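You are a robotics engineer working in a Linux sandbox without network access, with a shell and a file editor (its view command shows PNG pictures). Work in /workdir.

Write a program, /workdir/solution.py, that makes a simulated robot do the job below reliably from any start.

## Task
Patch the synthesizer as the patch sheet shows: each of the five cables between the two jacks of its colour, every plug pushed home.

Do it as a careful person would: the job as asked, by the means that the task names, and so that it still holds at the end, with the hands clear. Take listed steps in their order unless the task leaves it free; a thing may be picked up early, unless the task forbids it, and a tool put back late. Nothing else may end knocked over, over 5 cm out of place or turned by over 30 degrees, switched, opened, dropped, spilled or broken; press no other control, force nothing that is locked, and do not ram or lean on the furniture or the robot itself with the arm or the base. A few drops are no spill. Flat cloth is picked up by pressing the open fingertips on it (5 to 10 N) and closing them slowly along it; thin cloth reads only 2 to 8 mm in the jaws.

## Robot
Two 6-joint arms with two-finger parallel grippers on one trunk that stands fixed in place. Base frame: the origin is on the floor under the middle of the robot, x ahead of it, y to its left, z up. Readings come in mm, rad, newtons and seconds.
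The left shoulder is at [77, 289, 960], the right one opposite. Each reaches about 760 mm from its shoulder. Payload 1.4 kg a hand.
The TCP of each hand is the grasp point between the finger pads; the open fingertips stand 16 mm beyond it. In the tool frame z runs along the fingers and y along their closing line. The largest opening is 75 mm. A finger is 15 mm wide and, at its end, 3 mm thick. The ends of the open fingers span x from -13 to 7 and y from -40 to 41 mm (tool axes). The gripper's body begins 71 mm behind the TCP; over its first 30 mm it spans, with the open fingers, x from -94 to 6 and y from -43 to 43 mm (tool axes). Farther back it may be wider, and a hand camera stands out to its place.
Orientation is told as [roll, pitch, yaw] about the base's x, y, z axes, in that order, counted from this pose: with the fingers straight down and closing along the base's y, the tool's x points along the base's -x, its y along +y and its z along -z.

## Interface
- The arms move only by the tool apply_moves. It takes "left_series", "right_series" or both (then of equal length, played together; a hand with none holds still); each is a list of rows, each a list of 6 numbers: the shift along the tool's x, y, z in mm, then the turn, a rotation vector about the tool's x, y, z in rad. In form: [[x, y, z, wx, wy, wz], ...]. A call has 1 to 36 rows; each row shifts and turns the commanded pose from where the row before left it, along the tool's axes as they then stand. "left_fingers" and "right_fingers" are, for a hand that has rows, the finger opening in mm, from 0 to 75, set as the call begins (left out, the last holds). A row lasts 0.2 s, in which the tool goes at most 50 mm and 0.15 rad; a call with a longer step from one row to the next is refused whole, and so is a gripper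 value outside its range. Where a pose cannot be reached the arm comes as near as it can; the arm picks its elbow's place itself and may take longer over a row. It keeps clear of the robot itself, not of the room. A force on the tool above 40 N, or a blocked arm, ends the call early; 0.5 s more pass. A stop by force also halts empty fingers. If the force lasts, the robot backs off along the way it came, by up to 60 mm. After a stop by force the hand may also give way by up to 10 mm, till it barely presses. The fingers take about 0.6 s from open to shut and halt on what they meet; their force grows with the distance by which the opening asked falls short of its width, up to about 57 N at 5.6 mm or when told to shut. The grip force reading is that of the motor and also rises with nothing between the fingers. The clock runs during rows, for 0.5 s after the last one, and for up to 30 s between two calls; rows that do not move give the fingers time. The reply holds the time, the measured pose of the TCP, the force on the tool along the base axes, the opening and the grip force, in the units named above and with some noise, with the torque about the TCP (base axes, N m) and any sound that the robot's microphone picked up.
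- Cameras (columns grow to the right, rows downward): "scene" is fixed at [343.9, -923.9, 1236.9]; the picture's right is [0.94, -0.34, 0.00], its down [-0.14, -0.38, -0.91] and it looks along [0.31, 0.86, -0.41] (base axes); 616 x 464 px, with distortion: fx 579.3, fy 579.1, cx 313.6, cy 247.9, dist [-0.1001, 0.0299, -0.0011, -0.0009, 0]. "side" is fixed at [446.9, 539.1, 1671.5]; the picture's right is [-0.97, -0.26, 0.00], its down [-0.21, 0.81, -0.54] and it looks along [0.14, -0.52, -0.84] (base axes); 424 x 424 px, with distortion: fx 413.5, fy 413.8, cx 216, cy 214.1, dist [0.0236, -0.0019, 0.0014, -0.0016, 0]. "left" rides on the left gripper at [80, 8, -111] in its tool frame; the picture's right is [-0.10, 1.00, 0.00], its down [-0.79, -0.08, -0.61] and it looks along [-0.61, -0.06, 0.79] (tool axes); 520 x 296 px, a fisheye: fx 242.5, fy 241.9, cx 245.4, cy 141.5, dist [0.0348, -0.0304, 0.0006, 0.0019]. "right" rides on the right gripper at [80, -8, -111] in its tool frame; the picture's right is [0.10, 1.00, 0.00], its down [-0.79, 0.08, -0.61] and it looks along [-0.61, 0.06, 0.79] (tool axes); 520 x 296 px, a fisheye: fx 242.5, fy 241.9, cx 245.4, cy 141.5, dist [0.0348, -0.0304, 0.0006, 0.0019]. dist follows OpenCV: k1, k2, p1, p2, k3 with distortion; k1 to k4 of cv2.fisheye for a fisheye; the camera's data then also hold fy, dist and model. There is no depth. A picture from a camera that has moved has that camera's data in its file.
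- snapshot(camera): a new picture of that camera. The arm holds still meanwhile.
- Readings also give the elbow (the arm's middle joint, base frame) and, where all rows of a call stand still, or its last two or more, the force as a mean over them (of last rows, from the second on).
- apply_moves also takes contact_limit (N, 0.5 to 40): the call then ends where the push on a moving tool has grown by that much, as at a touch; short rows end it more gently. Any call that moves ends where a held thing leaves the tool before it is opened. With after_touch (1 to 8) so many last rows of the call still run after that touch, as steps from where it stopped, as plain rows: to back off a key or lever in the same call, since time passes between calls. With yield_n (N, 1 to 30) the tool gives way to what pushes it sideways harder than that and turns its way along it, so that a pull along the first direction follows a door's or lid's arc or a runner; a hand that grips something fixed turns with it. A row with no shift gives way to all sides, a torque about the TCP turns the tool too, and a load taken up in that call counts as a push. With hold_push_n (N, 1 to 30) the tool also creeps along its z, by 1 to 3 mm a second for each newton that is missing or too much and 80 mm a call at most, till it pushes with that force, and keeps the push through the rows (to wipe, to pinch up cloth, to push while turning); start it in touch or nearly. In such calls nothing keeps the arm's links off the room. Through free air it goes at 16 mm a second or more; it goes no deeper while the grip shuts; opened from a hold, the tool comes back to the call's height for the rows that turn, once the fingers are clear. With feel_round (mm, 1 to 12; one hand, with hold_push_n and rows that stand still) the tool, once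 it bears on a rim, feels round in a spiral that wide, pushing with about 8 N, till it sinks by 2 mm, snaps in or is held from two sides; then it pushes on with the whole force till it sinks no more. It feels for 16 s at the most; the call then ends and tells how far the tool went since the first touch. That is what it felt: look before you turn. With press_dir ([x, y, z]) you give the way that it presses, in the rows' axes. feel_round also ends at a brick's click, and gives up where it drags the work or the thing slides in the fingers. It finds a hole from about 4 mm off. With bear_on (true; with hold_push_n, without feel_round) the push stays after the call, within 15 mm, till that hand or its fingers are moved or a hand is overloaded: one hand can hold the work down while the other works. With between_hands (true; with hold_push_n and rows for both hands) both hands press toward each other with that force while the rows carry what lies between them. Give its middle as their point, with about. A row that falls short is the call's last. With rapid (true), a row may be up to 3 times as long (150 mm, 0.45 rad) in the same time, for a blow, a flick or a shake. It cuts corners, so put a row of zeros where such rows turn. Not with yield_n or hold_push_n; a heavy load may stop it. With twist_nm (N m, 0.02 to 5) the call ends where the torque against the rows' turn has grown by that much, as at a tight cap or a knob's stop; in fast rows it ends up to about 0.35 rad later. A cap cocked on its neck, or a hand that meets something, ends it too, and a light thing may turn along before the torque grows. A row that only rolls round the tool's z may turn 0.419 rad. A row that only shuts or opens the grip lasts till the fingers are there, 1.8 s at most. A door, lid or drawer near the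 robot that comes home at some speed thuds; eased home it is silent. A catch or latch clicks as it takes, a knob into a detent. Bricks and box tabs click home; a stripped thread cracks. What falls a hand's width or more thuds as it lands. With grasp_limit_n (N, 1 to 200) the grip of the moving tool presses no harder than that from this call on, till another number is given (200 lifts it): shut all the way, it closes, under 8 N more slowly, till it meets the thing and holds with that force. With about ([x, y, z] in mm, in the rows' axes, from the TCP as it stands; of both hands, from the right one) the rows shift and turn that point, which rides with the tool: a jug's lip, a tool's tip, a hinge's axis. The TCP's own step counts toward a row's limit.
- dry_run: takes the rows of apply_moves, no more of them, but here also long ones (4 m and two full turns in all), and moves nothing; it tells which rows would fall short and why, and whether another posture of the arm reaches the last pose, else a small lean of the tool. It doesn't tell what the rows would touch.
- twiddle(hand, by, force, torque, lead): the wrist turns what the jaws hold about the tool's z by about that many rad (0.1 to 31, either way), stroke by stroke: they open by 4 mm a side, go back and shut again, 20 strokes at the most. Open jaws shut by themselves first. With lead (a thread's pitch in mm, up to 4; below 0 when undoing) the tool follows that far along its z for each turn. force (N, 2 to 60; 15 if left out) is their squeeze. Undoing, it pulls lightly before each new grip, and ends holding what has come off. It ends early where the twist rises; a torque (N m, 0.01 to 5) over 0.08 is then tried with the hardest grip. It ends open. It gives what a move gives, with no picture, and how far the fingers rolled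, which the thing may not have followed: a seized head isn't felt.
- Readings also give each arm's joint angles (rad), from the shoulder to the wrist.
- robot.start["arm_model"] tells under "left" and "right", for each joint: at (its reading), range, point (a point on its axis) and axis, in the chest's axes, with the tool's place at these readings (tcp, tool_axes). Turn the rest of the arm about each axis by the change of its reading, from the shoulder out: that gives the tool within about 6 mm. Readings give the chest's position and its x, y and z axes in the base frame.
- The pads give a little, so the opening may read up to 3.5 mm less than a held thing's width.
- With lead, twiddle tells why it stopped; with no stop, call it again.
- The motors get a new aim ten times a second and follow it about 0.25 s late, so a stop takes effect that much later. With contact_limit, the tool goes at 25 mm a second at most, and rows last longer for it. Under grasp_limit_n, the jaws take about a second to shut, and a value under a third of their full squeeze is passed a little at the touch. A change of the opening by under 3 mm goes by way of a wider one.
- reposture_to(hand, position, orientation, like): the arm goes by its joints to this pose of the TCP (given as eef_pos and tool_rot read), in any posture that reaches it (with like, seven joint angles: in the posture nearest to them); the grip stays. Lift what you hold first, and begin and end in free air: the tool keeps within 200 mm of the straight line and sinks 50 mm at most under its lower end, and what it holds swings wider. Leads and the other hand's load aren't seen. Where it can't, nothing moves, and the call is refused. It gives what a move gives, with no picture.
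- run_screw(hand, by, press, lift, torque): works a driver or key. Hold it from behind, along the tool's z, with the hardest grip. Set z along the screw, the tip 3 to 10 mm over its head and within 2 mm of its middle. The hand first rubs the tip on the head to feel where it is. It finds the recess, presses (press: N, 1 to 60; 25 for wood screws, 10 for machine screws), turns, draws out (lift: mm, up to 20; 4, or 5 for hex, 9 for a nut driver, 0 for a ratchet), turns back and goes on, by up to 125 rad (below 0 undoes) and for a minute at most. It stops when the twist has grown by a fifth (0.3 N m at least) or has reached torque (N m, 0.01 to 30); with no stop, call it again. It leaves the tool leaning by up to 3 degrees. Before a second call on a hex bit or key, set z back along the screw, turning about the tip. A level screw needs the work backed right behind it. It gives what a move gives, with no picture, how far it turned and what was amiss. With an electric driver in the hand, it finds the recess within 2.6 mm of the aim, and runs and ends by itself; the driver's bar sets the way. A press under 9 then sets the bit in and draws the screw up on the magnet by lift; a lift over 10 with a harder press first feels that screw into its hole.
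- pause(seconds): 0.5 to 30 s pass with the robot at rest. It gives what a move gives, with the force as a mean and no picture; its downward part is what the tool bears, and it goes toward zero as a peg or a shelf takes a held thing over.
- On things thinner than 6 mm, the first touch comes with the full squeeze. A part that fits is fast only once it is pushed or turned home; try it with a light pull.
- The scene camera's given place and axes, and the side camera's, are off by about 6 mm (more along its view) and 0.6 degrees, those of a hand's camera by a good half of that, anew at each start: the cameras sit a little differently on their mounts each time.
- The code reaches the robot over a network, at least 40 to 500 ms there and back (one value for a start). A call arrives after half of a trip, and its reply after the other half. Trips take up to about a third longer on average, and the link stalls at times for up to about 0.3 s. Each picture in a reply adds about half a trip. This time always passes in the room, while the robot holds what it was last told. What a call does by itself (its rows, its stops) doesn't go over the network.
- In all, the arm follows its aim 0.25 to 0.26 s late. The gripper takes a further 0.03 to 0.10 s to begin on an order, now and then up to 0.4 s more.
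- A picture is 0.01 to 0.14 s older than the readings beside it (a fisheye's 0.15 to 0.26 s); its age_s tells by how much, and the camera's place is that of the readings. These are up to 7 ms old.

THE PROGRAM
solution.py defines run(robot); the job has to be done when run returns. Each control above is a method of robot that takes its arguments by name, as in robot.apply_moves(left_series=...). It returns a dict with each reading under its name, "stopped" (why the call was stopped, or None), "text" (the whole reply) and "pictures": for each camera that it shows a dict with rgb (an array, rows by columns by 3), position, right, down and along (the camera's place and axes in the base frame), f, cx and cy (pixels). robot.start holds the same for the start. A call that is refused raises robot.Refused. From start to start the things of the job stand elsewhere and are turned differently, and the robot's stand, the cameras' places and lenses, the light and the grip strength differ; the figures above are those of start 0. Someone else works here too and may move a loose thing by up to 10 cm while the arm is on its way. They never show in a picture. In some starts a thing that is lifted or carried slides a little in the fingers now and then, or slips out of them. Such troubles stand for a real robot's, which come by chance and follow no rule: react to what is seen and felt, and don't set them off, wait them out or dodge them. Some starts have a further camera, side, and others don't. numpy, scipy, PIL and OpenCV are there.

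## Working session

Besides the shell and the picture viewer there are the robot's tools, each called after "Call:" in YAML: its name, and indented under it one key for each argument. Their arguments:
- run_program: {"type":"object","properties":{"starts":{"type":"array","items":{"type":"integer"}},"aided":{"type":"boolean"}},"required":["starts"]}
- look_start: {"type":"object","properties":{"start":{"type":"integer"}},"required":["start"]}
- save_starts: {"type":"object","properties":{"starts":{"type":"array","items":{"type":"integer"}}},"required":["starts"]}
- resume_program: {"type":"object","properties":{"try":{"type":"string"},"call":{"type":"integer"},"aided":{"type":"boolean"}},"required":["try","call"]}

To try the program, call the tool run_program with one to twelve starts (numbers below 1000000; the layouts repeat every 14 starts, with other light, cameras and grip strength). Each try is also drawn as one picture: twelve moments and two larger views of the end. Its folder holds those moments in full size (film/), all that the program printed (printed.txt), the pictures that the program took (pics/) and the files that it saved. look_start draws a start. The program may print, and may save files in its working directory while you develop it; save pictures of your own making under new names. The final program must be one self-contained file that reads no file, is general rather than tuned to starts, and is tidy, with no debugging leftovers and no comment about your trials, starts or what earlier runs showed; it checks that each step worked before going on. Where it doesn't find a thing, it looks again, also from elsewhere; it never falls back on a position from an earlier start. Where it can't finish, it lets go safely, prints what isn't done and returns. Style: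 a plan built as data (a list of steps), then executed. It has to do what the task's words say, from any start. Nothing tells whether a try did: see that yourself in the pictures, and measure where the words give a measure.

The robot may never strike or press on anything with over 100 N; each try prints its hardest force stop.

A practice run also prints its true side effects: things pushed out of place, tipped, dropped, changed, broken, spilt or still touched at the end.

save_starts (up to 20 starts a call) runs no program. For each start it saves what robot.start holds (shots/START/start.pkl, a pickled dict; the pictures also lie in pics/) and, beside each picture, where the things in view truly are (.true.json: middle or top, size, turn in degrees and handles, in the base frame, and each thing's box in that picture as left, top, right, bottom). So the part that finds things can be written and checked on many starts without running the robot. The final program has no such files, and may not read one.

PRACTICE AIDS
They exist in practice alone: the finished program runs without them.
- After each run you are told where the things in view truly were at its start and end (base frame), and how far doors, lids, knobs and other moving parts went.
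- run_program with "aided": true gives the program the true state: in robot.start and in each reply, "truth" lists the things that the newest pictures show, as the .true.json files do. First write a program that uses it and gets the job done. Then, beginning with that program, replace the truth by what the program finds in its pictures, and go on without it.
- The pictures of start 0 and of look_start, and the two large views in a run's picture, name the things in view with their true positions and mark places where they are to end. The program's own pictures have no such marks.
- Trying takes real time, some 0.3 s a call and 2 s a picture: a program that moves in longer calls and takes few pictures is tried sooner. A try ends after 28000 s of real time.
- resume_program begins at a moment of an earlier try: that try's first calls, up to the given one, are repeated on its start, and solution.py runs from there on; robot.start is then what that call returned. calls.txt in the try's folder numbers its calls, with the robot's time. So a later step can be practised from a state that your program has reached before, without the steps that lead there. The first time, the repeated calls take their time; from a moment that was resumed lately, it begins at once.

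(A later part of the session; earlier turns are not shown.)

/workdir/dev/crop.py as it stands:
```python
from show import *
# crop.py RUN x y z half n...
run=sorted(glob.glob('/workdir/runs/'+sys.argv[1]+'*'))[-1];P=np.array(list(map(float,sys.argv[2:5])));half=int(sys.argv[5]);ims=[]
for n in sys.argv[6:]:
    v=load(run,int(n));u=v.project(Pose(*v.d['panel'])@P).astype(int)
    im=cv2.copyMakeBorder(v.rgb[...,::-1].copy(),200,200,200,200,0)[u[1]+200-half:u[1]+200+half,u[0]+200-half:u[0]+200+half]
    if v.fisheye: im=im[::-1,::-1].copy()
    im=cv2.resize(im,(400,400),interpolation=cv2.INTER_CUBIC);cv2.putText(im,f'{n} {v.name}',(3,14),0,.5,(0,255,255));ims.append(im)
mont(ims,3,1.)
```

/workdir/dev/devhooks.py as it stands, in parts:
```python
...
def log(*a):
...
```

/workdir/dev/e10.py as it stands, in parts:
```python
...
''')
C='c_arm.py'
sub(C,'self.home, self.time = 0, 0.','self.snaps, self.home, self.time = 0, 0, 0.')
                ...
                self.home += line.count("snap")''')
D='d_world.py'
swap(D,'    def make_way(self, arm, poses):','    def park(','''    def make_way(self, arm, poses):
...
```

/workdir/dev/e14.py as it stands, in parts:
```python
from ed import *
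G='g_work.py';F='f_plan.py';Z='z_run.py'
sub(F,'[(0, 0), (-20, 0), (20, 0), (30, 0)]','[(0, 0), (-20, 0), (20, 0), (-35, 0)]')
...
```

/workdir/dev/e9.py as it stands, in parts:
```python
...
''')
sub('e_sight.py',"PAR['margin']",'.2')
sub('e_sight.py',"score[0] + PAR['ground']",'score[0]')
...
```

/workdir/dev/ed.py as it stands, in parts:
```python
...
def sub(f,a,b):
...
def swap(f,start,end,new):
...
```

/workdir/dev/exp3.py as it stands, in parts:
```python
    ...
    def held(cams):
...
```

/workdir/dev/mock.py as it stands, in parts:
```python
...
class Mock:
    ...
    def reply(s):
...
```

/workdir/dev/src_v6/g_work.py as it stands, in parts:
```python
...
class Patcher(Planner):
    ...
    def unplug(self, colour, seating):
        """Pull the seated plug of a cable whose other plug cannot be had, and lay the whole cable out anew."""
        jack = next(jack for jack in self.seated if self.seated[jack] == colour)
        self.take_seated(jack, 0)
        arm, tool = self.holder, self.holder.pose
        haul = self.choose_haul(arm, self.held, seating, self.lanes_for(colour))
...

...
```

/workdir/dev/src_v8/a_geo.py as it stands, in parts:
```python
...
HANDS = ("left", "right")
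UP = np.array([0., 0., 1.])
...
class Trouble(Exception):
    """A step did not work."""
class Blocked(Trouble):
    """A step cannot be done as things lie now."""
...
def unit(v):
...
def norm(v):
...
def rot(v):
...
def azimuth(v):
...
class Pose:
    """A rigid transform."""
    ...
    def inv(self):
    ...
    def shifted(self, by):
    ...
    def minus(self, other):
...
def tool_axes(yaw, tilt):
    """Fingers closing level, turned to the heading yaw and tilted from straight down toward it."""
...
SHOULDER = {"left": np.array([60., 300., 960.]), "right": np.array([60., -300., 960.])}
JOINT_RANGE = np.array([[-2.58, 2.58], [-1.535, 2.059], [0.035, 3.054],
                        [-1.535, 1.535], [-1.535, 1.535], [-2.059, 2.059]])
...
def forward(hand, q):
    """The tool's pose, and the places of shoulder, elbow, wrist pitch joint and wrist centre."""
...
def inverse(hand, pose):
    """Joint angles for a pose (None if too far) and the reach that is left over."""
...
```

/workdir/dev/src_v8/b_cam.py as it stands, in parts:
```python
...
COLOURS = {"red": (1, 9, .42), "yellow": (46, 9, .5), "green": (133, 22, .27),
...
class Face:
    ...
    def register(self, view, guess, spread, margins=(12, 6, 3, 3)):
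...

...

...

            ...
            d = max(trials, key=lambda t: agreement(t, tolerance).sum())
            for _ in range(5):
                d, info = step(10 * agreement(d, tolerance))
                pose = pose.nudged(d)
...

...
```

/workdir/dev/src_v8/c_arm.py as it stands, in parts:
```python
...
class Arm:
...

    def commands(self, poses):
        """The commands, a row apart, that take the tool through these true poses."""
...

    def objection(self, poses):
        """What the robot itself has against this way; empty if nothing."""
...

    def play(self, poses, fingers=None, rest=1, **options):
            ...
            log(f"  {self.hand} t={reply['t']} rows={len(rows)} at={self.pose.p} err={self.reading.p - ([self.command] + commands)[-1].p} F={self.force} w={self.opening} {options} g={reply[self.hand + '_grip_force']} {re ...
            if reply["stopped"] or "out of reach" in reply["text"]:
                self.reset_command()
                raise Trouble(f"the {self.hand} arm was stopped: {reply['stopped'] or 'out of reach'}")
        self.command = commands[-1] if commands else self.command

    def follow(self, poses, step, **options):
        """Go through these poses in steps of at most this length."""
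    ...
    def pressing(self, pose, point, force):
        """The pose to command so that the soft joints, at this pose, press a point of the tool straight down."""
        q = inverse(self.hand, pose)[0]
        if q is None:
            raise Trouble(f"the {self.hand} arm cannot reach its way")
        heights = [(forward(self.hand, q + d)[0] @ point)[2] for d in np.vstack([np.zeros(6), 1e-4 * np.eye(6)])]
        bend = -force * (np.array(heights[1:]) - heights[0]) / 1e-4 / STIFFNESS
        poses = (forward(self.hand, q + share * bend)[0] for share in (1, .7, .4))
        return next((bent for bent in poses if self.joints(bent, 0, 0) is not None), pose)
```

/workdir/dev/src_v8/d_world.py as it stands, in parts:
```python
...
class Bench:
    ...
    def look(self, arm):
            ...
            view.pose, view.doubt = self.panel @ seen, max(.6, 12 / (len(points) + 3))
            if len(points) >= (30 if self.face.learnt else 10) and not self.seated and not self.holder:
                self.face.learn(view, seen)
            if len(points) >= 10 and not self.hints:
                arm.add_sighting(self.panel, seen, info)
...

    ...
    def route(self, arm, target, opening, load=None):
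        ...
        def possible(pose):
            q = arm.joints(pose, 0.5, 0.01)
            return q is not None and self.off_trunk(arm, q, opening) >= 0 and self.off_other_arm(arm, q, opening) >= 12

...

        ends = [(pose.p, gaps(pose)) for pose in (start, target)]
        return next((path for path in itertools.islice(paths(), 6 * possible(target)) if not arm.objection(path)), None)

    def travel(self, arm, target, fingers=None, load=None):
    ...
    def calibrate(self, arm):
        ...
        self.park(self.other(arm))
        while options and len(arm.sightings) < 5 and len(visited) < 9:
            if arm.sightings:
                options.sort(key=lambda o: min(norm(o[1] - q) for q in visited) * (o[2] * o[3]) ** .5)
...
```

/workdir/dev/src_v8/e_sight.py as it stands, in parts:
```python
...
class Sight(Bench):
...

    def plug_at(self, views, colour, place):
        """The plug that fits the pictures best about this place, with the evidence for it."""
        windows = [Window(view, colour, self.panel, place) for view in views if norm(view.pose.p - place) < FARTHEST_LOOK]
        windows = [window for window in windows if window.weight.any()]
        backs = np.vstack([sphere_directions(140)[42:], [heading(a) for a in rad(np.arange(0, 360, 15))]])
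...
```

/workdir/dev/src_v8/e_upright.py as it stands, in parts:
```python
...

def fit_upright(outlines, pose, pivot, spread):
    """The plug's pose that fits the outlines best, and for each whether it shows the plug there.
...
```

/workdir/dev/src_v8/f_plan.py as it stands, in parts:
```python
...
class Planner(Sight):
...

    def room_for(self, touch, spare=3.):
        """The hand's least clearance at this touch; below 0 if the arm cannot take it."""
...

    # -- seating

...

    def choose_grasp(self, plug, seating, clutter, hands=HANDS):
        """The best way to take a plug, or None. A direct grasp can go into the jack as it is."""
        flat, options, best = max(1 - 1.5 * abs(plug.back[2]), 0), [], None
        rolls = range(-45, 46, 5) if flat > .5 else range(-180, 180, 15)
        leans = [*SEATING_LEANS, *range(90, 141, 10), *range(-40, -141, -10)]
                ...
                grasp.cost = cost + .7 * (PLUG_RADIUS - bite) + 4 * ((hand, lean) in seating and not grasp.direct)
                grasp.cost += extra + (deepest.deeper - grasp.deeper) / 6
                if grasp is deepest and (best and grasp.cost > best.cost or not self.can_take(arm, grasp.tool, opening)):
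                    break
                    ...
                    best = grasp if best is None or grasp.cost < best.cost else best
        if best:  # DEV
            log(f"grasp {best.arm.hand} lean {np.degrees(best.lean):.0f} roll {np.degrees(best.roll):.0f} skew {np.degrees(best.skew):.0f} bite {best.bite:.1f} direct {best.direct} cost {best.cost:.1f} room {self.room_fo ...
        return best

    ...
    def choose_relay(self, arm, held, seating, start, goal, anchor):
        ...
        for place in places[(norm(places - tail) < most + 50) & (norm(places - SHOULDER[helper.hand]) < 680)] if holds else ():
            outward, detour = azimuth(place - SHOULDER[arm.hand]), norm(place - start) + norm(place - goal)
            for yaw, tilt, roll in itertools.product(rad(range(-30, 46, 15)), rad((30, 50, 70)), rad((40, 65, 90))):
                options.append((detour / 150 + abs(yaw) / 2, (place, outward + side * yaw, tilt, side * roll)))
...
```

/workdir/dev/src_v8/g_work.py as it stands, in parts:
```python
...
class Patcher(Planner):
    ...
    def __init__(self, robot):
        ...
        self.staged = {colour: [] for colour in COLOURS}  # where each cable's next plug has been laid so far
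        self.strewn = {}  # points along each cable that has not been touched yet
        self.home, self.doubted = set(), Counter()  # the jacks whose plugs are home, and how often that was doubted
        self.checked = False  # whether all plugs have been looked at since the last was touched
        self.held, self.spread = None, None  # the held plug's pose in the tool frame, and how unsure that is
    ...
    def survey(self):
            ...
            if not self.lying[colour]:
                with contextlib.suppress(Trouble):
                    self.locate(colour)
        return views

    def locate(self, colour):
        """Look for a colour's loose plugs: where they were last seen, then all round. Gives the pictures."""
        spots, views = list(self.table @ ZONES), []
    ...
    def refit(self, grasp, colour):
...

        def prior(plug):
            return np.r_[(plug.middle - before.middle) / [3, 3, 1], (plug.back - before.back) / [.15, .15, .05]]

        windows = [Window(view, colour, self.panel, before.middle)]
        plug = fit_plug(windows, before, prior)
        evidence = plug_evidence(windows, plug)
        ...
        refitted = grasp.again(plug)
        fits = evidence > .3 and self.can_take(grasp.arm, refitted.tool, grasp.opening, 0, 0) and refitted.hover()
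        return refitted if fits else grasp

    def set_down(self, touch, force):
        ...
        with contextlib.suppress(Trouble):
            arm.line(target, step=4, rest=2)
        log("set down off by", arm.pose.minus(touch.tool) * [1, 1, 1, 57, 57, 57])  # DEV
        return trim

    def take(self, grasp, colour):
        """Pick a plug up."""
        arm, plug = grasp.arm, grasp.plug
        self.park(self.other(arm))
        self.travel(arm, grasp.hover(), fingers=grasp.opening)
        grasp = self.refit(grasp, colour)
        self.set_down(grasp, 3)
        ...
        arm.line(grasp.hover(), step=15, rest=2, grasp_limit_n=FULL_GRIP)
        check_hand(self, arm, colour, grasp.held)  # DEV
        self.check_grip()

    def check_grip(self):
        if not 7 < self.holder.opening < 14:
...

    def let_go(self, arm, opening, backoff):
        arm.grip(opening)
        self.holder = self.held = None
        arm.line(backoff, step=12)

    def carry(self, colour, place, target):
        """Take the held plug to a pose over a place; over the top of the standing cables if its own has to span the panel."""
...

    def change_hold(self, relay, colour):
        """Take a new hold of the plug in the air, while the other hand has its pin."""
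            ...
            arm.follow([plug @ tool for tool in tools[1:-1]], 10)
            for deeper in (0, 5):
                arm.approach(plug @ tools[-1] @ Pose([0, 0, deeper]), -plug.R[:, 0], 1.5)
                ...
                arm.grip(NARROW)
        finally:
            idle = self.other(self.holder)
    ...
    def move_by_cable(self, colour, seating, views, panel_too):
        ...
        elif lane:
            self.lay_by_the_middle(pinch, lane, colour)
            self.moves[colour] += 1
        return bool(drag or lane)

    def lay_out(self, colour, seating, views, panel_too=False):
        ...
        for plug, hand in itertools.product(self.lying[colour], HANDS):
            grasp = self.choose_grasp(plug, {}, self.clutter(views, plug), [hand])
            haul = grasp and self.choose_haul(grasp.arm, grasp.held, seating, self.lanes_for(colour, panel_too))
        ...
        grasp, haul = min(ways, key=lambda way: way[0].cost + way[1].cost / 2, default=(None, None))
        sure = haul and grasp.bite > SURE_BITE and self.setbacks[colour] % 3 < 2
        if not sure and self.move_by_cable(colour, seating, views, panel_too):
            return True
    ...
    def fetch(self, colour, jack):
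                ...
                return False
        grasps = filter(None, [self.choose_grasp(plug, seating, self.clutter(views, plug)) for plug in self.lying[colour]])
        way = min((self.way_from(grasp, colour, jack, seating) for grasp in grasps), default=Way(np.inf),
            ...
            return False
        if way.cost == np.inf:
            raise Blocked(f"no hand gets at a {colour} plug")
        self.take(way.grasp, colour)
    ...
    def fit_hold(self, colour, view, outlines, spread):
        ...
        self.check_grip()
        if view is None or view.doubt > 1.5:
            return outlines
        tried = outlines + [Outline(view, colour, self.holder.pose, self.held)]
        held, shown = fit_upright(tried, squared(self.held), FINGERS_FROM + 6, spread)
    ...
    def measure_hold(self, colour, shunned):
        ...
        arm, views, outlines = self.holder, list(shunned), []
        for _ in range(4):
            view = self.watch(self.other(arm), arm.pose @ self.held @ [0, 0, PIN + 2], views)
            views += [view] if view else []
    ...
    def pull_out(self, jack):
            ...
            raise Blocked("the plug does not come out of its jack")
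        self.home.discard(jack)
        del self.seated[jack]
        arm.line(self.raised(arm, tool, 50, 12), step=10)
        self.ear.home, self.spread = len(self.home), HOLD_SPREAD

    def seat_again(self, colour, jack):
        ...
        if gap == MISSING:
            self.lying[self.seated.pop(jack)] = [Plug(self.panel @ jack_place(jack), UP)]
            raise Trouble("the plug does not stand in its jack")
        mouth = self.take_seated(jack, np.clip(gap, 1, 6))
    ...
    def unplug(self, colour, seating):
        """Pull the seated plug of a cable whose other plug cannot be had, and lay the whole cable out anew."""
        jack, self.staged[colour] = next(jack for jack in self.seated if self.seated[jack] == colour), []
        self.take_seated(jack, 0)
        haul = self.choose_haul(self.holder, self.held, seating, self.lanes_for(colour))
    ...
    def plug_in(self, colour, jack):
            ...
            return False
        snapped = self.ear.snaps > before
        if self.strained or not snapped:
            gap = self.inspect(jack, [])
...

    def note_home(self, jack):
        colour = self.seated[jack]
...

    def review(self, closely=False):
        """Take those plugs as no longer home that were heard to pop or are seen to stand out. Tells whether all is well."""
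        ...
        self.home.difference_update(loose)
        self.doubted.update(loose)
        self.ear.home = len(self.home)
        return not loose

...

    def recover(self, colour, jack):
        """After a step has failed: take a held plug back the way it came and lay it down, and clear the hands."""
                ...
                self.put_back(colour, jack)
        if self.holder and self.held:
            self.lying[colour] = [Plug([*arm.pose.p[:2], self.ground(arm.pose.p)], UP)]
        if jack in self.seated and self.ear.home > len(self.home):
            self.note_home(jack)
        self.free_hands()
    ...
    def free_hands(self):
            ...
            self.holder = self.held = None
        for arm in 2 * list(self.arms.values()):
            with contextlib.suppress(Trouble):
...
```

```bash
cd /workdir/dev; cat > _e.py <<'E'
from ed import *
# A: poses at the arm's limits
swap('c_arm.py','    def commands(self, poses):','    def objection','''    def nearest_joints(self, pose):
        """The joint readings that come nearest to a pose which may be a little out of reach; None if it is far out."""
        inward = unit(SHOULDER[self.hand] - pose.p)
        for drawn_in in (0, 2, 5, 9):
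            q = self.joints(pose.shifted(drawn_in * inward), -3, -.12)
            if q is not None:
                return np.clip(q, JOINT_RANGE[:, 0] + .005, JOINT_RANGE[:, 1] - .005)
        return None

    def commands(self, poses):
        """The commands, a row apart, that take the tool through these true poses."""
        commands = [self.command]
        for pose in poses:
            q = self.nearest_joints(pose)
            if q is not None:
                commands += between(commands[-1], forward(self.hand, q)[0], 48, 0.145)
            elif pose is poses[-1]:
                raise Trouble(f"the {self.hand} arm cannot reach its way")
        return commands[1:]

''')
sub('c_arm.py','''            if reply["stopped"] or "out of reach" in reply["text"]:
                self.reset_command()
                raise Trouble(f"the {self.hand} arm was stopped: {reply['stopped'] or 'out of reach'}")
''','''            if reply["stopped"] or "out of reach" in reply["text"]:
                self.reset_command()
                if reply["stopped"] or commands and norm(commands[-1].p - self.reading.p) > 12:
                    raise Trouble(f"the {self.hand} arm was stopped: {reply['stopped'] or 'out of reach'}")
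                return
''')
sub('c_arm.py','''        q = inverse(self.hand, pose)[0]
        if q is None:
            raise Trouble(f"the {self.hand} arm cannot reach its way")
        heights''','''        q = self.nearest_joints(pose)
        if q is None:
            raise Trouble(f"the {self.hand} arm cannot reach its way")
        heights''')
sub('c_arm.py','''        poses = (forward(self.hand, q + share * bend)[0] for share in (1, .7, .4))
''','''        poses = (forward(self.hand, q + share * bend)[0] @ forward(self.hand, q)[0].inv() @ pose for share in (1, .7, .4))
''')
# C: calibration
sub('d_world.py','(30 if self.face.learnt else 10)','(30 if self.face.learnt else 9)')
sub('d_world.py','if len(points) >= 10 and not self.hints:','if len(points) >= (10 if self.calibrated else 8) and not self.hints:')
sub('d_world.py','''len(visited) < 9:
            if arm.sightings:''','''len(visited) < 16:
            if visited:''')
# room between the arms on a route
sub('d_world.py','''self.off_trunk(arm, q, opening) >= 0 and self.off_other_arm(arm, q, opening) >= 12''','''self.off_trunk(arm, q, opening) >= 0 and self.off_other_arm(arm, q, opening) >= apart''')
sub('d_world.py','''        ends = [(pose.p, gaps(pose)) for pose in (start, target)]
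        return next((path for path in itertools.islice(paths(), 6 * possible(target)) if not arm.objection(path)), None)
''','''        ends, last = [(pose.p, gaps(pose)) for pose in (start, target)], arm.joints(target, 0.5, 0.01)
        if last is None:
            return None
        apart = np.clip(min(self.off_other_arm(arm, q, opening) for q in (arm.q, last)) - 8, 12, 26)
        return next((path for path in itertools.islice(paths(), 6 * possible(target)) if not arm.objection(path)), None)
''')
# I: seated plugs are no evidence for loose ones
sub('e_sight.py','''    def plug_at(self, views, colour, place):
        """The plug that fits the pictures best about this place, with the evidence for it."""
        windows = [Window(view, colour, self.panel, place) for view in views if norm(view.pose.p - place) < FARTHEST_LOOK]
''','''    def loose_window(self, view, colour, place):
        """A window on a loose plug, in which the seated plug of its colour does not count."""
        window = Window(view, colour, self.panel, place)
        for jack in self.seated:
            if self.seated[jack] == colour:
                middle = self.panel @ jack_place(jack) + (HOME + MIDDLE) * UP
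                window.weight *= outside_plug(window.eye, window.rays, middle[None], UP[None])[0] > 2
        return window

    def plug_at(self, views, colour, place):
        """The plug that fits the pictures best about this place, with the evidence for it."""
        windows = [self.loose_window(view, colour, place) for view in views if norm(view.pose.p - place) < FARTHEST_LOOK]
''')
# G: the mat's edge, and grasps that have failed
swap('f_plan.py','    def room_for(self','    # -- seating','''    def snagged(self, touch):
        """Whether the closing fingertips would meet a seated plug or the edge of the mat."""
        tips = touch.tool @ np.concatenate([fingertips(opening) for opening in (6, 16, touch.opening)])
        return (box_distance(self.table.inv() @ tips, MAT + [[-1, -1, 0], [1, 1, -5]]).min() < 0
                or any(box_distance(self.panel.inv() @ tips, seated_box(jack)).min() < 0 for jack in self.seated))

    def room_for(self, touch, spare=3.):
        """The hand's least clearance at this touch; below 0 if the arm cannot take it."""
        arm = touch.arm
        if not self.can_take(arm, touch.tool, touch.opening, spare):
            return -1
        on_case = self.ground(touch.tool @ [0, 0, 16]) > self.mat
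        tips, rest = self.clearance(arm, touch.tool.shifted(10.5 * on_case * UP), touch.opening)
        room = min(3 * tips - 6, rest - 5)
        return room if room < 0 or not self.snagged(touch) and touch.hover() else -1

''')
sub('f_plan.py','''    def choose_grasp(self, plug, seating, clutter, hands=HANDS):
        """The best way to take a plug, or None. A direct grasp can go into the jack as it is."""
        flat, options, best = max(1 - 1.5 * abs(plug.back[2]), 0), [], None
''','''    def choose_grasp(self, plug, seating, clutter, failed, hands=HANDS):
        """The best way to take a plug that is unlike the failed ones, or None. A direct grasp can go into the jack as it is."""
        flat, options, best = max(1 - 1.5 * abs(plug.back[2]), 0), [], None
        failed = [grasp for grasp in failed if norm(grasp.plug.middle - plug.middle) < 20]
''')
sub('f_plan.py','''                grasp.cost += extra + (deepest.deeper - grasp.deeper) / 6
''','''                alike = sum(other.arm is arm and norm(other.tool.minus(grasp.tool)[3:]) < .45 for other in failed)
                grasp.cost += extra + (deepest.deeper - grasp.deeper) / 6 + 2 * alike ** 2
''')
sub('f_plan.py','''        if best:  # DEV
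            log(f"grasp {best''','''        if best:
            best.cost += 3 * len(failed)
            log(f"grasp {best''')
# D: relays over the table
sub('f_plan.py','''            outward, detour = azimuth(place - SHOULDER[arm.hand]), norm(place - start) + norm(place - goal)
''','''            overhang = max(TABLE[0, 0] + 35 - (self.table.inv() @ place)[0], 0)
            outward, detour = azimuth(place - SHOULDER[arm.hand]), norm(place - start) + norm(place - goal) + 3 * overhang
''')
g='g_work.py'
sub(g,'''        self.strewn = {}''','''        self.failed = {colour: [] for colour in COLOURS}  # the grasps that have failed since each cable was last taken
        self.strewn = {}''')
sub(g,'''        self.checked = False  # whether all''','''        self.suspects = set()  # the jacks whose plugs had been home, and may have come out
        self.checked = False  # whether all''')
swap(g,'''        def prior(plug):
            return np.r_[(plug.middle - before.middle)''','''        plug = fit_plug(windows, before, prior)''','''        sight = unit(before.middle - view.pose.p)
        known = UP if grasp.height < 1.5 and sight[2] < -.45 else 1.5 * sight  # one picture tells nothing of distance

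        def prior(plug):
            shift = plug.middle - before.middle
            return np.r_[shift / 3, shift @ known, (plug.back - before.back) / [.15, .15, .05]]

        windows = [self.loose_window(view, colour, before.middle)]
''')
sub(g,'''        fits = evidence > .3 and self.can_take(grasp.arm, refitted.tool, grasp.opening, 0, 0) and refitted.hover()
        return refitted if fits else grasp
''','''        fits = evidence > .3 and self.can_take(grasp.arm, refitted.tool, grasp.opening, 0, 0) and refitted.hover()
        return refitted if fits and not self.snagged(refitted) else grasp
''')
sub(g,'''        arm, plug = grasp.arm, grasp.plug
        self.park(self.other(arm))
''','''        arm, plug = grasp.arm, grasp.plug
        self.failed[colour].append(grasp)
        self.park(self.other(arm))
''')
sub(g,'''        check_hand(self, arm, colour, grasp.held)  # DEV
        self.check_grip()
''','''        check_hand(self, arm, colour, grasp.held)  # DEV
        self.check_grip()
        self.failed[colour] = []
''')
sub(g,'''            arm.line(target, step=4, rest=2)
        log("set down''','''            arm.line(target, step=4, rest=2)
            high = (arm.pose.p - touch.tool.p)[2]
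            if high > 3 and arm.force[2] < 4:
                arm.line(target.shifted(-min(high, 6) * UP), step=3, rest=2)
        log("set down''')
swap(g,'''            for deeper in (0, 5):''','''        finally:''','''            self.take_back(arm, plug, relay)
''')
sub(g,'''    def change_hold(self, relay, colour):''','''    def take_back(self, arm, plug, relay):
        """Close the hand on a plug that the other has by its pin; wider and deeper if the plug has swung aside."""
        for deeper in (0, 5, 10):
            tool = relay.held.inv() @ Pose([0, 0, deeper])
            if deeper:
                arm.grip(NARROW)
                arm.line(plug @ tool @ Pose([0, 0, -25]), step=10)
                arm.grip(next((wide for wide in (52, 40, 30) if not hands_clash(arm.hand, tool, wide, relay.helper, 3)), NARROW))
            arm.approach(plug @ tool, -plug.R[:, 0], 1.5)
            film(self, self.holder)  # DEV
            arm.grip(0)
            if 7 < arm.opening < 14:
                self.holder, self.trail = arm, [arm.aim]
                self.held, self.spread = relay.held.shifted([0, 0, -deeper / 2]), HOLD_SPREAD * (1 + deeper / 10)
                return

    def change_hold(self, relay, colour):''')
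sub(g,'self.choose_grasp(plug, {}, self.clutter(views, plug), [hand])','self.choose_grasp(plug, {}, self.clutter(views, plug), self.failed[colour], [hand])')
sub(g,'''        sure = haul and grasp.bite > SURE_BITE and self.setbacks[colour] % 3 < 2
''','''        sure = haul and grasp.bite > SURE_BITE and self.setbacks[colour] % 3 < 2 and len(self.failed[colour]) < 3
''')
sub(g,'''            self.lay_by_the_middle(pinch, lane, colour)
            self.moves[colour] += 1
''','''            self.lay_by_the_middle(pinch, lane, colour)
            self.moves[colour] += 1
            self.failed[colour] = []
''')
swap(g,'''        grasps = filter(None, [self.choose_grasp(plug, seating''','''        if way.cost == np.inf:
            raise Blocked(f"no hand gets at a''','''        failed = self.failed[colour]
        grasps = filter(None, [self.choose_grasp(plug, seating, self.clutter(views, plug), failed) for plug in self.lying[colour]])
        way = min((self.way_from(grasp, colour, jack, seating) for grasp in grasps), default=Way(np.inf),
                  key=lambda way: way.cost + norm(way.grasp.point - place) / 15)
        hopeless = way.cost == np.inf or len(failed) > 3
        awkward = hopeless or way.cost > 28 or way.grasp.bite < SURE_BITE or any(map(self.lies_behind, self.lying[colour]))
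        if loose and awkward and (self.moves[colour] < 3 or hopeless) and self.lay_out(colour, seating, views):
            return False
        if not loose and (hopeless and self.setbacks[colour] > 1 or way.lay and len(self.staged[colour]) > 3):
            self.unplug(colour, seating)
            return False
''')
sub(g,'''        jack, self.staged[colour] = next(jack for jack in self.seated if self.seated[jack] == colour), []
''','''        jack = next(jack for jack in self.seated if self.seated[jack] == colour)
        self.staged[colour], self.failed[colour] = [], []
''')
# E: a plug that other cables hide
sub(g,'''        if view is None or view.doubt > 1.5:
            return outlines
''','''        if view is None or view.doubt > 1.5 or behind_cables(view, colour, self.holder.pose @ self.held):
            log("no view", view and view.doubt)  # DEV
            return outlines
''')
sub('e_upright.py','''def fit_upright(''','''def behind_cables(view, colour, plug):
    """Whether other cables hide the lower part of a plug that is expected at this pose."""
    across = unit(np.cross(plug.p - view.pose.p, plug.R[:, 2]))
    pixels = view.project(np.array([plug @ [0, 0, s] + r * across for s in range(10, 27, 2) for r in range(-6, 7, 2)]))
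    shown = {name: view.sample(view.colour(name), pixels) > .4 for name in COLOURS}
    own = shown.pop(colour).mean()
    return np.any(list(shown.values()), 0).mean() > max(.3, own + .15)


def fit_upright(''')
sub(g,'''        for _ in range(4):
            view = self.watch(self.other(arm), arm.pose''','''        for _ in range(5):
            view = self.watch(self.other(arm), arm.pose''')
# F: snaps
swap(g,'''        snapped = self.ear.snaps > before
        if self.strained''','''    def note_home''','''        snapped = self.ear.snaps > before or self.ear.home > len(self.home)
        if self.strained or not snapped:
            gap, weary = self.inspect(jack, []), self.doubted[jack] > 4
            if not (gap < (4 if weary else 2.6) or gap == UNSEEN) or not (snapped or weary or jack in self.suspects):
                self.doubted[jack] += 1
                raise Trouble("the plug does not go home")
            self.ear.home += weary and not snapped
        self.note_home(jack)
        return True

''')
sub(g,'''        self.doubted.update(loose)
        self.ear.home = len(self.home)
''','''        self.suspects.update(loose)
        self.doubted.update(loose)
''')
sub(g,'''        self.home.discard(jack)
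        del self.seated[jack]
        arm.line(self.raised(arm, tool, 50, 12), step=10)
        self.ear.home, self.spread = len(self.home), HOLD_SPREAD
''','''        self.note_empty(jack)
        self.spread = HOLD_SPREAD
        arm.line(self.raised(arm, tool, 50, 12), step=10)
''')
sub(g,'''            self.lying[self.seated.pop(jack)] = [Plug(self.panel @ jack_place(jack), UP)]
''','''            self.note_empty(jack)
            self.lying[colour] = [Plug(self.panel @ jack_place(jack), UP)]
''')
sub(g,'''    def review(self''','''    def note_empty(self, jack):
        del self.seated[jack]
        self.home.discard(jack)
        self.suspects.discard(jack)

    def review(self''')
sub(g,'''        if jack in self.seated and self.ear.home > len(self.home):
''','''        if jack in self.seated and self.ear.home > len(self.home) and not self.doubted[jack]:
''')
# B: letting go
sub(g,'''        if self.holder and self.held:
            self.lying[colour] = [Plug([*arm.pose.p[:2], self.ground(arm.pose.p)], UP)]
''','''        if self.holder and self.held and jack not in self.seated:
            with contextlib.suppress(Trouble):
                self.bring_over_mat(colour)
            self.lying[colour] = [Plug([*arm.pose.p[:2], self.ground(arm.pose.p)], UP)]
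''')
sub(g,'''    def recover(self''','''    def bring_over_mat(self, colour):
        """Take what the hand holds to the nearest place over the mat, if it is near the edge of the table."""
        arm, anchor = self.holder, self.anchor(colour)
        if arm.opening < .4 or (self.table.inv() @ arm.pose.p)[0] > MAT[0, 0] + 20:
            return
        self.park(self.other(arm))
        places = self.table @ np.array(list(itertools.product((-30, 20, 70), (-300, -240, 240, 300), [40])))
        for place in sorted(places, key=lambda place: norm(place - arm.pose.p)):
            outward = azimuth(place - SHOULDER[arm.hand])
            for axes in (rot((outward - azimuth(arm.pose.p - SHOULDER[arm.hand])) * UP) @ arm.pose.R, tool_axes(outward, .3)):
                if (anchor is None or norm(place - anchor) < 300) and self.free_in_air(arm, Pose(place, axes)):
                    self.travel(arm, Pose(place, axes))
                    return

    def recover(self''')
swap(g,'''            with contextlib.suppress(Trouble):
                arm.line(self.lowered(arm)''','''        for arm in 2 * list''','''            with contextlib.suppress(Trouble):
                arm.line(self.lowered(arm) if arm.opening > .4 else arm.pose, step=15)
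            with contextlib.suppress(Trouble):
                self.let_go(arm, WIDE, self.raised(arm, arm.pose @ Pose([0, 0, -20]), 20, WIDE))
            self.holder = self.held = None
''')
sub(g,'''    def let_go(self, arm, opening, backoff):
        arm.grip(opening)
''','''    def let_go(self, arm, opening, backoff):
        for _ in range(2):
            if arm.opening < opening - 3:
                with contextlib.suppress(Trouble):
                    arm.grip(opening)
''')
E
python _e.py; grep -n "inspect\|trusted" ../src/g_work.py; sed -n '/def insert/,/def gap_at/p' ../src/g_work.py | head -5; python seg.py 026_start1016 0 2600 'SWEEP|swept|=====|TROUBLE|enter tip|regrip|^gap|heard|mouth' | cut -c1-160 | tail -90
```

```text
660:    def inspect(self, jack, views):
710:        gap = self.inspect(jack, [])
745:            gap, weary = self.inspect(jack, []), self.doubted[jack] > 4
768:        gaps = {jack: self.inspect(jack, views) for jack in sorted(self.home) if popped > 0 or closely}
    def insert(self, colour, jack):
        """Carry the held plug to its jack, clear that of cables, and push the plug in."""
        arm, slants, views, sweeps, misses = self.holder, rad([0, -2, 2, -4, 4, -6, 6]), [], 0, 0
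        for _ in range(9):
            seat = self.seat_for(arm, self.held, jack, slants=slants)
mouth turn 0.0 1.3808158951652345
TROUBLE the plug sits too badly in the hand
========= a purple plug into OUT jack 3
mouth turn 0.0 1.4244147401596692
mouth turn 0.0 1.2108433150873008
TROUBLE the plug sits too badly in the hand
========= a purple plug into OUT jack 3
mouth turn 29.999999999999996 2.252155740474291
enter tip [0.8 3.4 -1.5] [-1.3 1.4 8.9]
enter tip [0.8 2.8 -2.1] [0.3 1.8 9.7]
enter tip [1.5 3. -1.9] [-0.3 2.4 8.8]
enter tip [1.4 2.3 -1.9] [0.3 2.7 9.1]
mouth turn 29.999999999999996 3.4920762680661444
enter tip [-0.1 2.3 -0.8] [-0.7 -1.8 6.6]
enter tip [0.1 2.1 -0.8] [1.4 2. 6.5]
enter tip [-0.1 1.9 -0.9] [0.7 2.8 6.4]
enter tip [0.8 1.4 -1. ] [1.2 2. 7.2]
mouth turn 22.5 3.514372656622082
enter tip [0.9 0.4 -3.2] [-1.6 -2. 7. ]
enter tip [1.5 -0.1 -3.2] [0.8 2.1 6.8]
enter tip [1.7 0.6 -2.9] [0.3 0.1 6.6]
enter tip [2.5 1.4 -2.2] [0.1 2.4 6.9]
mouth turn 29.999999999999996 2.096805059768589
SWEEP [-0.3 0.9 0. ] 5 [-0.8 1.3 0. ] 92
swept to [-3.3 2.4 -1.9] [-3.8 -7. 2.9]
mouth turn 29.999999999999996 2.14851893358282
SWEEP [-0.4 0.9 0. ] -5 [-3.3 4.2 0. ] 89
swept to [-1.1 20.1 -1.3] [-2.2 -3.4 1.8]
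mouth turn 29.999999999999996 2.3520803080129653
SWEEP [0.4 -0.9 0. ] 5 [-1.9 2.2 0. ] 95
swept to [12.1 -13.5 -2.5] [-1.1 -0.2 -0.9]
mouth turn 29.999999999999996 2.487008646006723
enter tip [1.3 0.4 -1.1] [-0.5 -1.7 11.8]
enter tip [3.2 -1. -1.3] [-0.8 1.6 11.9]
enter tip [2.7 -1.1 -1.2] [0.6 1.7 11. ]
enter tip [2.1 -0.9 -0.9] [0.5 1.5 9.9]
mouth turn 29.999999999999996 4.4398926887316925
SWEEP [-0.2 1. 0. ] -5 [-0. -1. 0.] 127
swept to [2. 19.8 -2.4] [-2.1 -3.9 1.7]
TROUBLE the pin does not find the jack
========= a purple plug into OUT jack 3
mouth turn 0.0 1.3121319025533107
mouth turn 0.0 1.2936977345283227
enter tip [0. -0.2 -4.6] [1.6 -0.9 3.4]
enter tip [-0.4 0.2 -7.8] [3.2 -1.2 1.7]
regrip [1.2 -0.4 0. ]
regrip [0.5 0. -0.1]
regrip [1.3 -1. -0.5]
gap (OUT, 2) 2.2 evidence 0.78 of 2
========= a yellow plug into OUT jack 1
mouth turn 0.0 1.3251750474821258
enter tip [-1.3 -0.9 -7.7] [1.5 0.4 2.7]
 TEXT [heard: snap]
========= a yellow plug into IN jack 1
mouth turn 0.0 1.3738450977217544
enter tip [-0.3 0.2 -9.2] [-3.3 0.9 4.8]
 TEXT [heard: snap]
========= a red plug into OUT jack 2
mouth turn 7.499999999999999 1.3035818799314185
enter tip [-0.3 0.3 -8.4] [-1.4 0.2 3.5]
 TEXT [heard: snap]
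========= a red plug into IN jack 3
 TEXT [heard: pop]
========= a red plug into IN jack 3
mouth turn 37.5 2.4418120346558148
enter tip [0.4 1.1 -3.5] [-1.5 2. 7. ]
enter tip [1.4 1.4 -3.9] [-1.7 0.4 5.4]
enter tip [2. 0.9 -3.6] [-0.9 -2.2 4.6]
enter tip [-0.1 1.1 -6.8] [1.9 3.8 2.6]
regrip [1.8 1.5 0.2]
 TEXT [heard: snap]
========= a red plug into OUT jack 2
mouth turn 0.0 1.3638925104798842
enter tip [0. 0.1 -6.8] [-1.8 1.6 5.8]
 TEXT [heard: snap]
========= a look at all plugs
gap (IN, 0) -0.0 evidence 1.33 of 2
gap (IN, 2) -1.4 evidence 1.49 of 2
gap (IN, 3) -2.2 evidence 1.38 of 2
gap (IN, 4) -2.5 evidence 0.67 of 2
gap (IN, 4) -1.2 evidence 1.31 of 3
gap (IN, 5) 1.3 evidence 0.54 of 3
gap (IN, 5) 0.8 evidence 1.09 of 4
gap (OUT, 0) 0.8 evidence 0.29 of 4
gap (OUT, 0) 0.3 evidence 1.21 of 5
gap (OUT, 1) 1.1 evidence 0.68 of 5
gap (OUT, 1) 1.0 evidence 1.37 of 6
gap (OUT, 2) 0.3 evidence 1.52 of 6
gap (OUT, 3) 0.6 evidence 2.60 of 6
gap (OUT, 4) 2.6 evidence 0.81 of 6
```

```bash
cd /workdir; grep -n "pic \|SWEEP\|=====\|regrip" runs/026_start1016/log.txt | awk -F: '$1>700' | cut -c1-60 | tr '\n' ';' | cut -c1-2500
```

```text
705:[pic 77 right];710:[pic 78 right];731:========= a purple plug into OUT jack 3;733:[pic 79 right];736:[pic 80 right];748:[pic 81 right];762:[pic 82 left];767:[pic 83 left];774:[pic 84 left];779:[pic 85 left];795:[pic 86 left];800:[pic 87 left];807:[pic 88 left];812:[pic 89 left];828:[pic 90 left];833:[pic 91 left];840:[pic 92 left];880:[pic 93 left];885:[pic 94 left];889:SWEEP [-0.3  0.9  0. ] 5 [-0.8  1.3  0. ] 92;899:[pic 95 left];904:[pic 96 left];908:SWEEP [-0.4  0.9  0. ] -5 [-3.3  4.2  0. ] 89;917:[pic 97 left];922:[pic 98 left];926:SWEEP [ 0.4 -0.9  0. ] 5 [-1.9  2.2  0. ] 95;935:[pic 99 left];940:[pic 100 left];949:[pic 101 left];956:[pic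 102 left];964:[pic 103 left];980:[pic 104 left];985:[pic 105 left];989:SWEEP [-0.2  1.   0. ] -5 [-0. -1.  0.] 127;1011:========= a purple plug into OUT jack 3;1013:[pic 106 right];1016:[pic 107 right];1030:[pic 108 left];1043:[pic 109 right];1049:[pic 110 right];1053:[pic 111 right];1056:[pic 112 right];1065:[pic 113 right];1071:[pic 114 right];1078:[pic 115 right];1083:[pic 116 right];1090:[pic 117 right];1107:regrip [ 1.2 -0.4  0. ];1124:regrip [ 0.5  0.  -0.1];1135:regrip [ 1.3 -1.  -0.5];1153:[pic 118 left];1156:[pic 119 left];1160:========= a yellow plug into OUT jack 1;1162:[pic 120 left];1165:[pic 121 left];1178:[pic 122 left];1204:[pic 123 right];1209:[pic 124 right];1216:[pic 125 right];1222:[pic 126 right];1241:========= a yellow plug into IN jack 1;1243:[pic 127 left];1246:[pic 128 left];1260:[pic 129 left];1285:[pic 130 right];1290:[pic 131 right];1297:[pic 132 right];1316:========= a red plug into OUT jack 2;1318:[pic 133 left];1321:[pic 134 left];1333:[pic 135 left];1358:[pic 136 right];1363:[pic 137 right];1368:[pic 138 right];1375:[pic 139 right];1380:[pic 140 right];1397:========= a red plug into IN jack 3;1399:[pic 141 left];1402:[pic 142 left];1418:[pic 143 left];1421:[pic 144 left];1432:[pic 145 left];1435:[pic 146 left];1447:[pic 147 right];1451:[pic 148 left];1476:[pic 149 left];1479:[pic 150 left];1504:[pic 151 left];1507:[pic 152 left];1519:[pic 153 right];1522:[pic 154 right];1545:[pic 155 right];1548:[pic 156 right];1569:[pic 157 right];1572:[pic 158 right];1588:[pic 159 right];1591:[pic 160 right];1631:========= a red plug into IN jack 3;1635:[pic 161 right];1638:[pic 162 right];1644:[pic 163 right];1655:[pic 164 right];1668:[pic 165 left];1673:[pic 166 left];1680:[pic 167 left];1701:regrip [1.8 1.5 0.2];1714:========= a red plug into OUT jack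 2;1716:[pic 168 right];1725:[pic 169 rig
```

```bash
cd /workdir/dev; python crop.py 026_start1016 0 24 10 70 86 87 93 94 97 98 104 112 113 114 118 119; python - <<'E'
import cv2
im=cv2.imread('/workdir/dev/m.png');print(im.shape)
E
```

```text
(1600, 1200, 3)
```

View /workdir/dev/m.png

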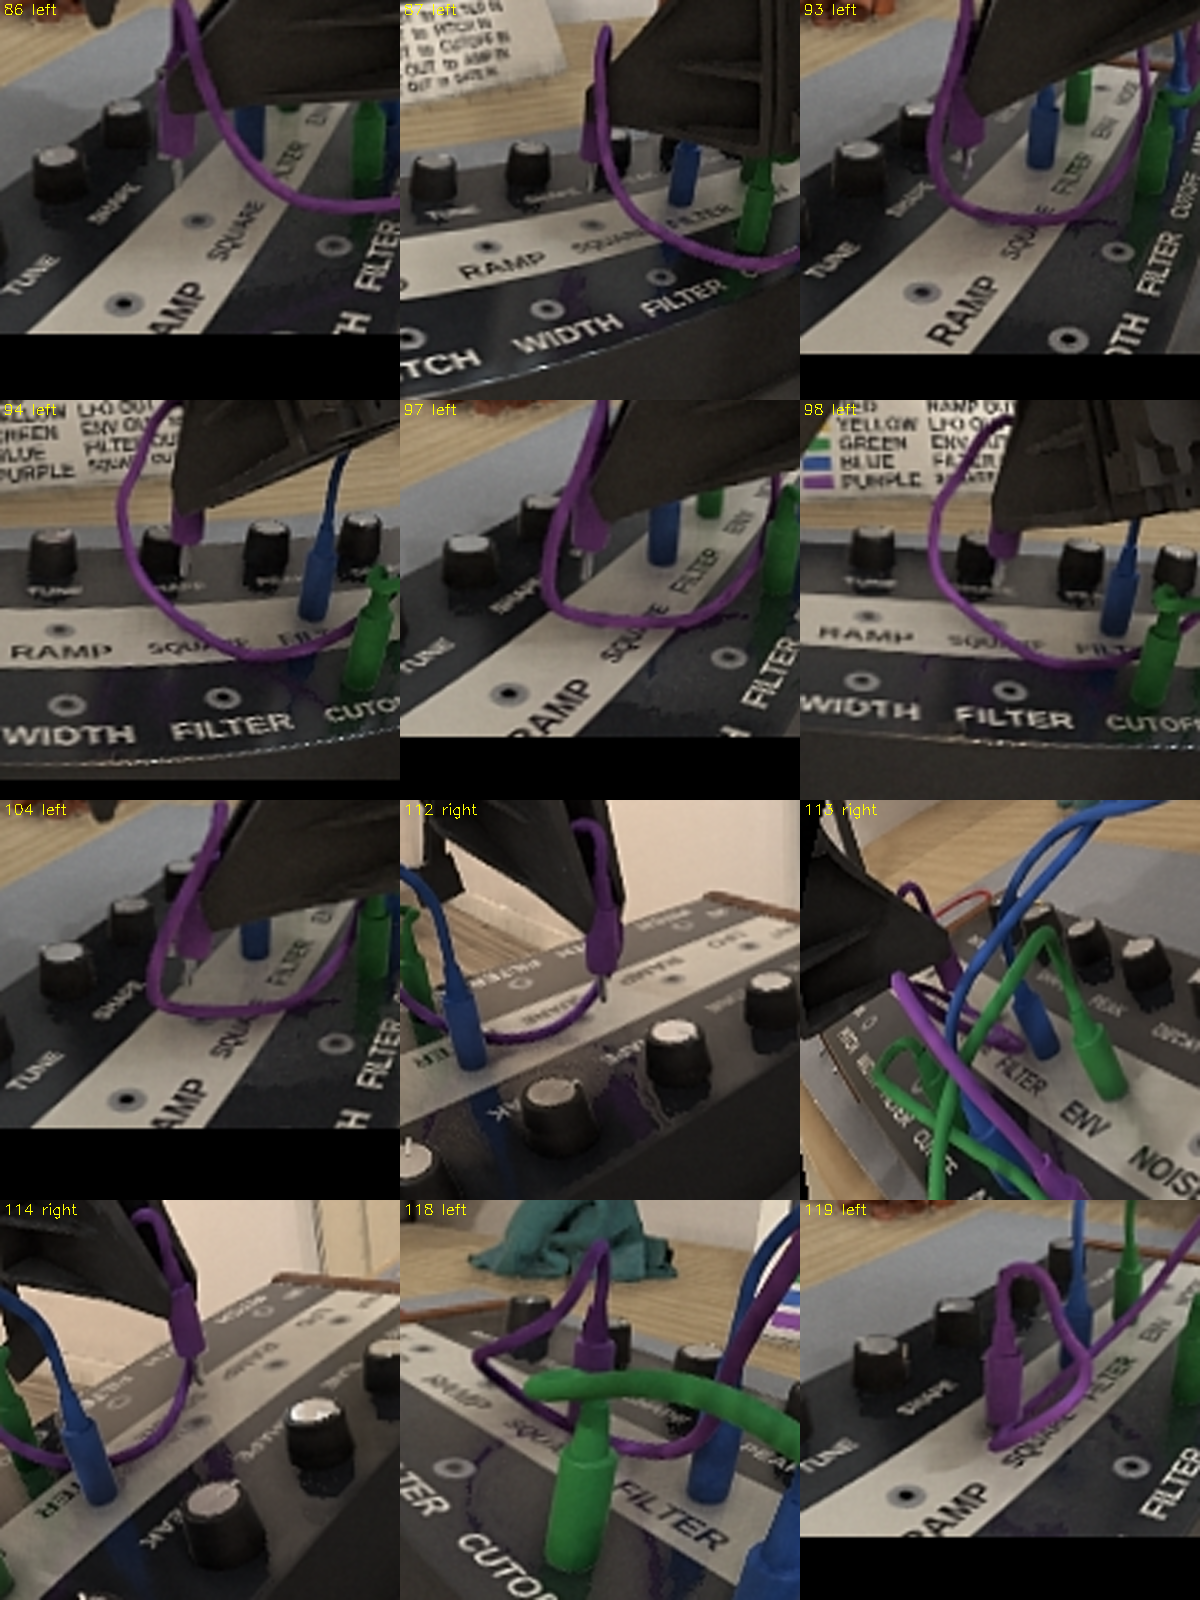

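```bash
cd /workdir; for r in runs/02[3-6]_*; do n=$(grep -c "^SWEEP" $r/log.txt); [ $n -gt 0 ] && { echo $r; grep "^SWEEP\|^=====\|^TROUBLE\|heard" $r/log.txt | cut -c1-70 | grep -A1 -B1 "^SWEEP" | tr '\n' ';' ; echo; }; done; for r in runs/026_*; do echo $r $(grep -c "^enter tip" $r/log.txt) $(grep -c "^regrip" $r/log.txt) $(grep -c "^relay" $r/log.txt) $(grep -c "^PIN" $r/log.txt); grep "^TROUBLE" $r/log.txt | cut -c9-70 | sort | uniq -c; done
```

```text
runs/024_start43
========= a green plug into IN jack 4;SWEEP [-0.3  1.   0. ] 5 [-0.1  0.1  0. ] 183;   TEXT ['heard: snap'];
runs/025_start43
SWEEP [ 0.3 -1.   0. ] 5 [-0. -0.  0.] 182;   TEXT ['heard: snap'];
runs/026_start1016
========= a purple plug into OUT jack 3;SWEEP [-0.3  0.9  0. ] 5 [-0.8  1.3  0. ] 92;SWEEP [-0.4  0.9  0. ] -5 [-3.3  4.2  0. ] 89;SWEEP [ 0.4 -0.9  0. ] 5 [-1.9  2.2  0. ] 95;SWEEP [-0.2  1.   0. ] -5 [-0. -1.  0.] 127;TROUBLE the pin does not find the jack ;
runs/026_start1008 10 4 0 0
runs/026_start1009 14 5 1 1
      2 the plug has slipped 
     10 the right arm was stopped: out of reach 
      6 the right arm was stopped: stopped in row 3 (right hand): the 
      5 the right arm was stopped: stopped in row 4 (right hand): the 
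runs/026_start1011 0 0 0 0
runs/026_start1012 15 3 1 3
      1 the left arm was stopped: stopped in row 5 (left hand): the he
      6 the plug's body is not in the jaws (they read 0.0 mm) 
      1 the right arm cannot reach its way 
runs/026_start1014 8 7 2 4
      5 no hand gets at a purple plug 
      8 no loose purple plug is in sight 
      1 the plug has slipped 
runs/026_start1016 37 6 9 6
      1 the pin does not find the jack 
      3 the plug sits too badly in the hand 
runs/026_start1017 16 11 3 5
      1 the left arm was stopped: stopped in row 6 (left hand): the he
      1 the plug does not go home 
      2 the plug does not stand in its jack 
      1 the plug has slipped 
      2 the plug's body is not in the jaws (they read 0.0 mm) 
      1 the plug's body is not in the jaws (they read 6.5 mm) 
runs/026_start1019 15 3 3 3
runs/026_start1020 17 6 9 8
     25 the right arm finds no free way 
      1 the right arm was stopped: out of reach 
runs/026_start1021 14 4 1 0
runs/026_start1030 17 3 1 3
      2 the left arm cannot reach its way 
      1 the left arm was stopped: stopped in row 5 (left hand): the fo
      2 the plug does not show in the hand 
      3 the plug does not stand in its jack 
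     10 the plug has slipped 
      1 the plug's body is not in the jaws (they read 0.0 mm) 
      1 the right arm cannot reach its way 
runs/026_start1034 18 5 9 7
      1 the left arm cannot reach its way 
      3 the plug's body is not in the jaws (they read 0.0 mm) 
      2 the right arm finds no free way 
```

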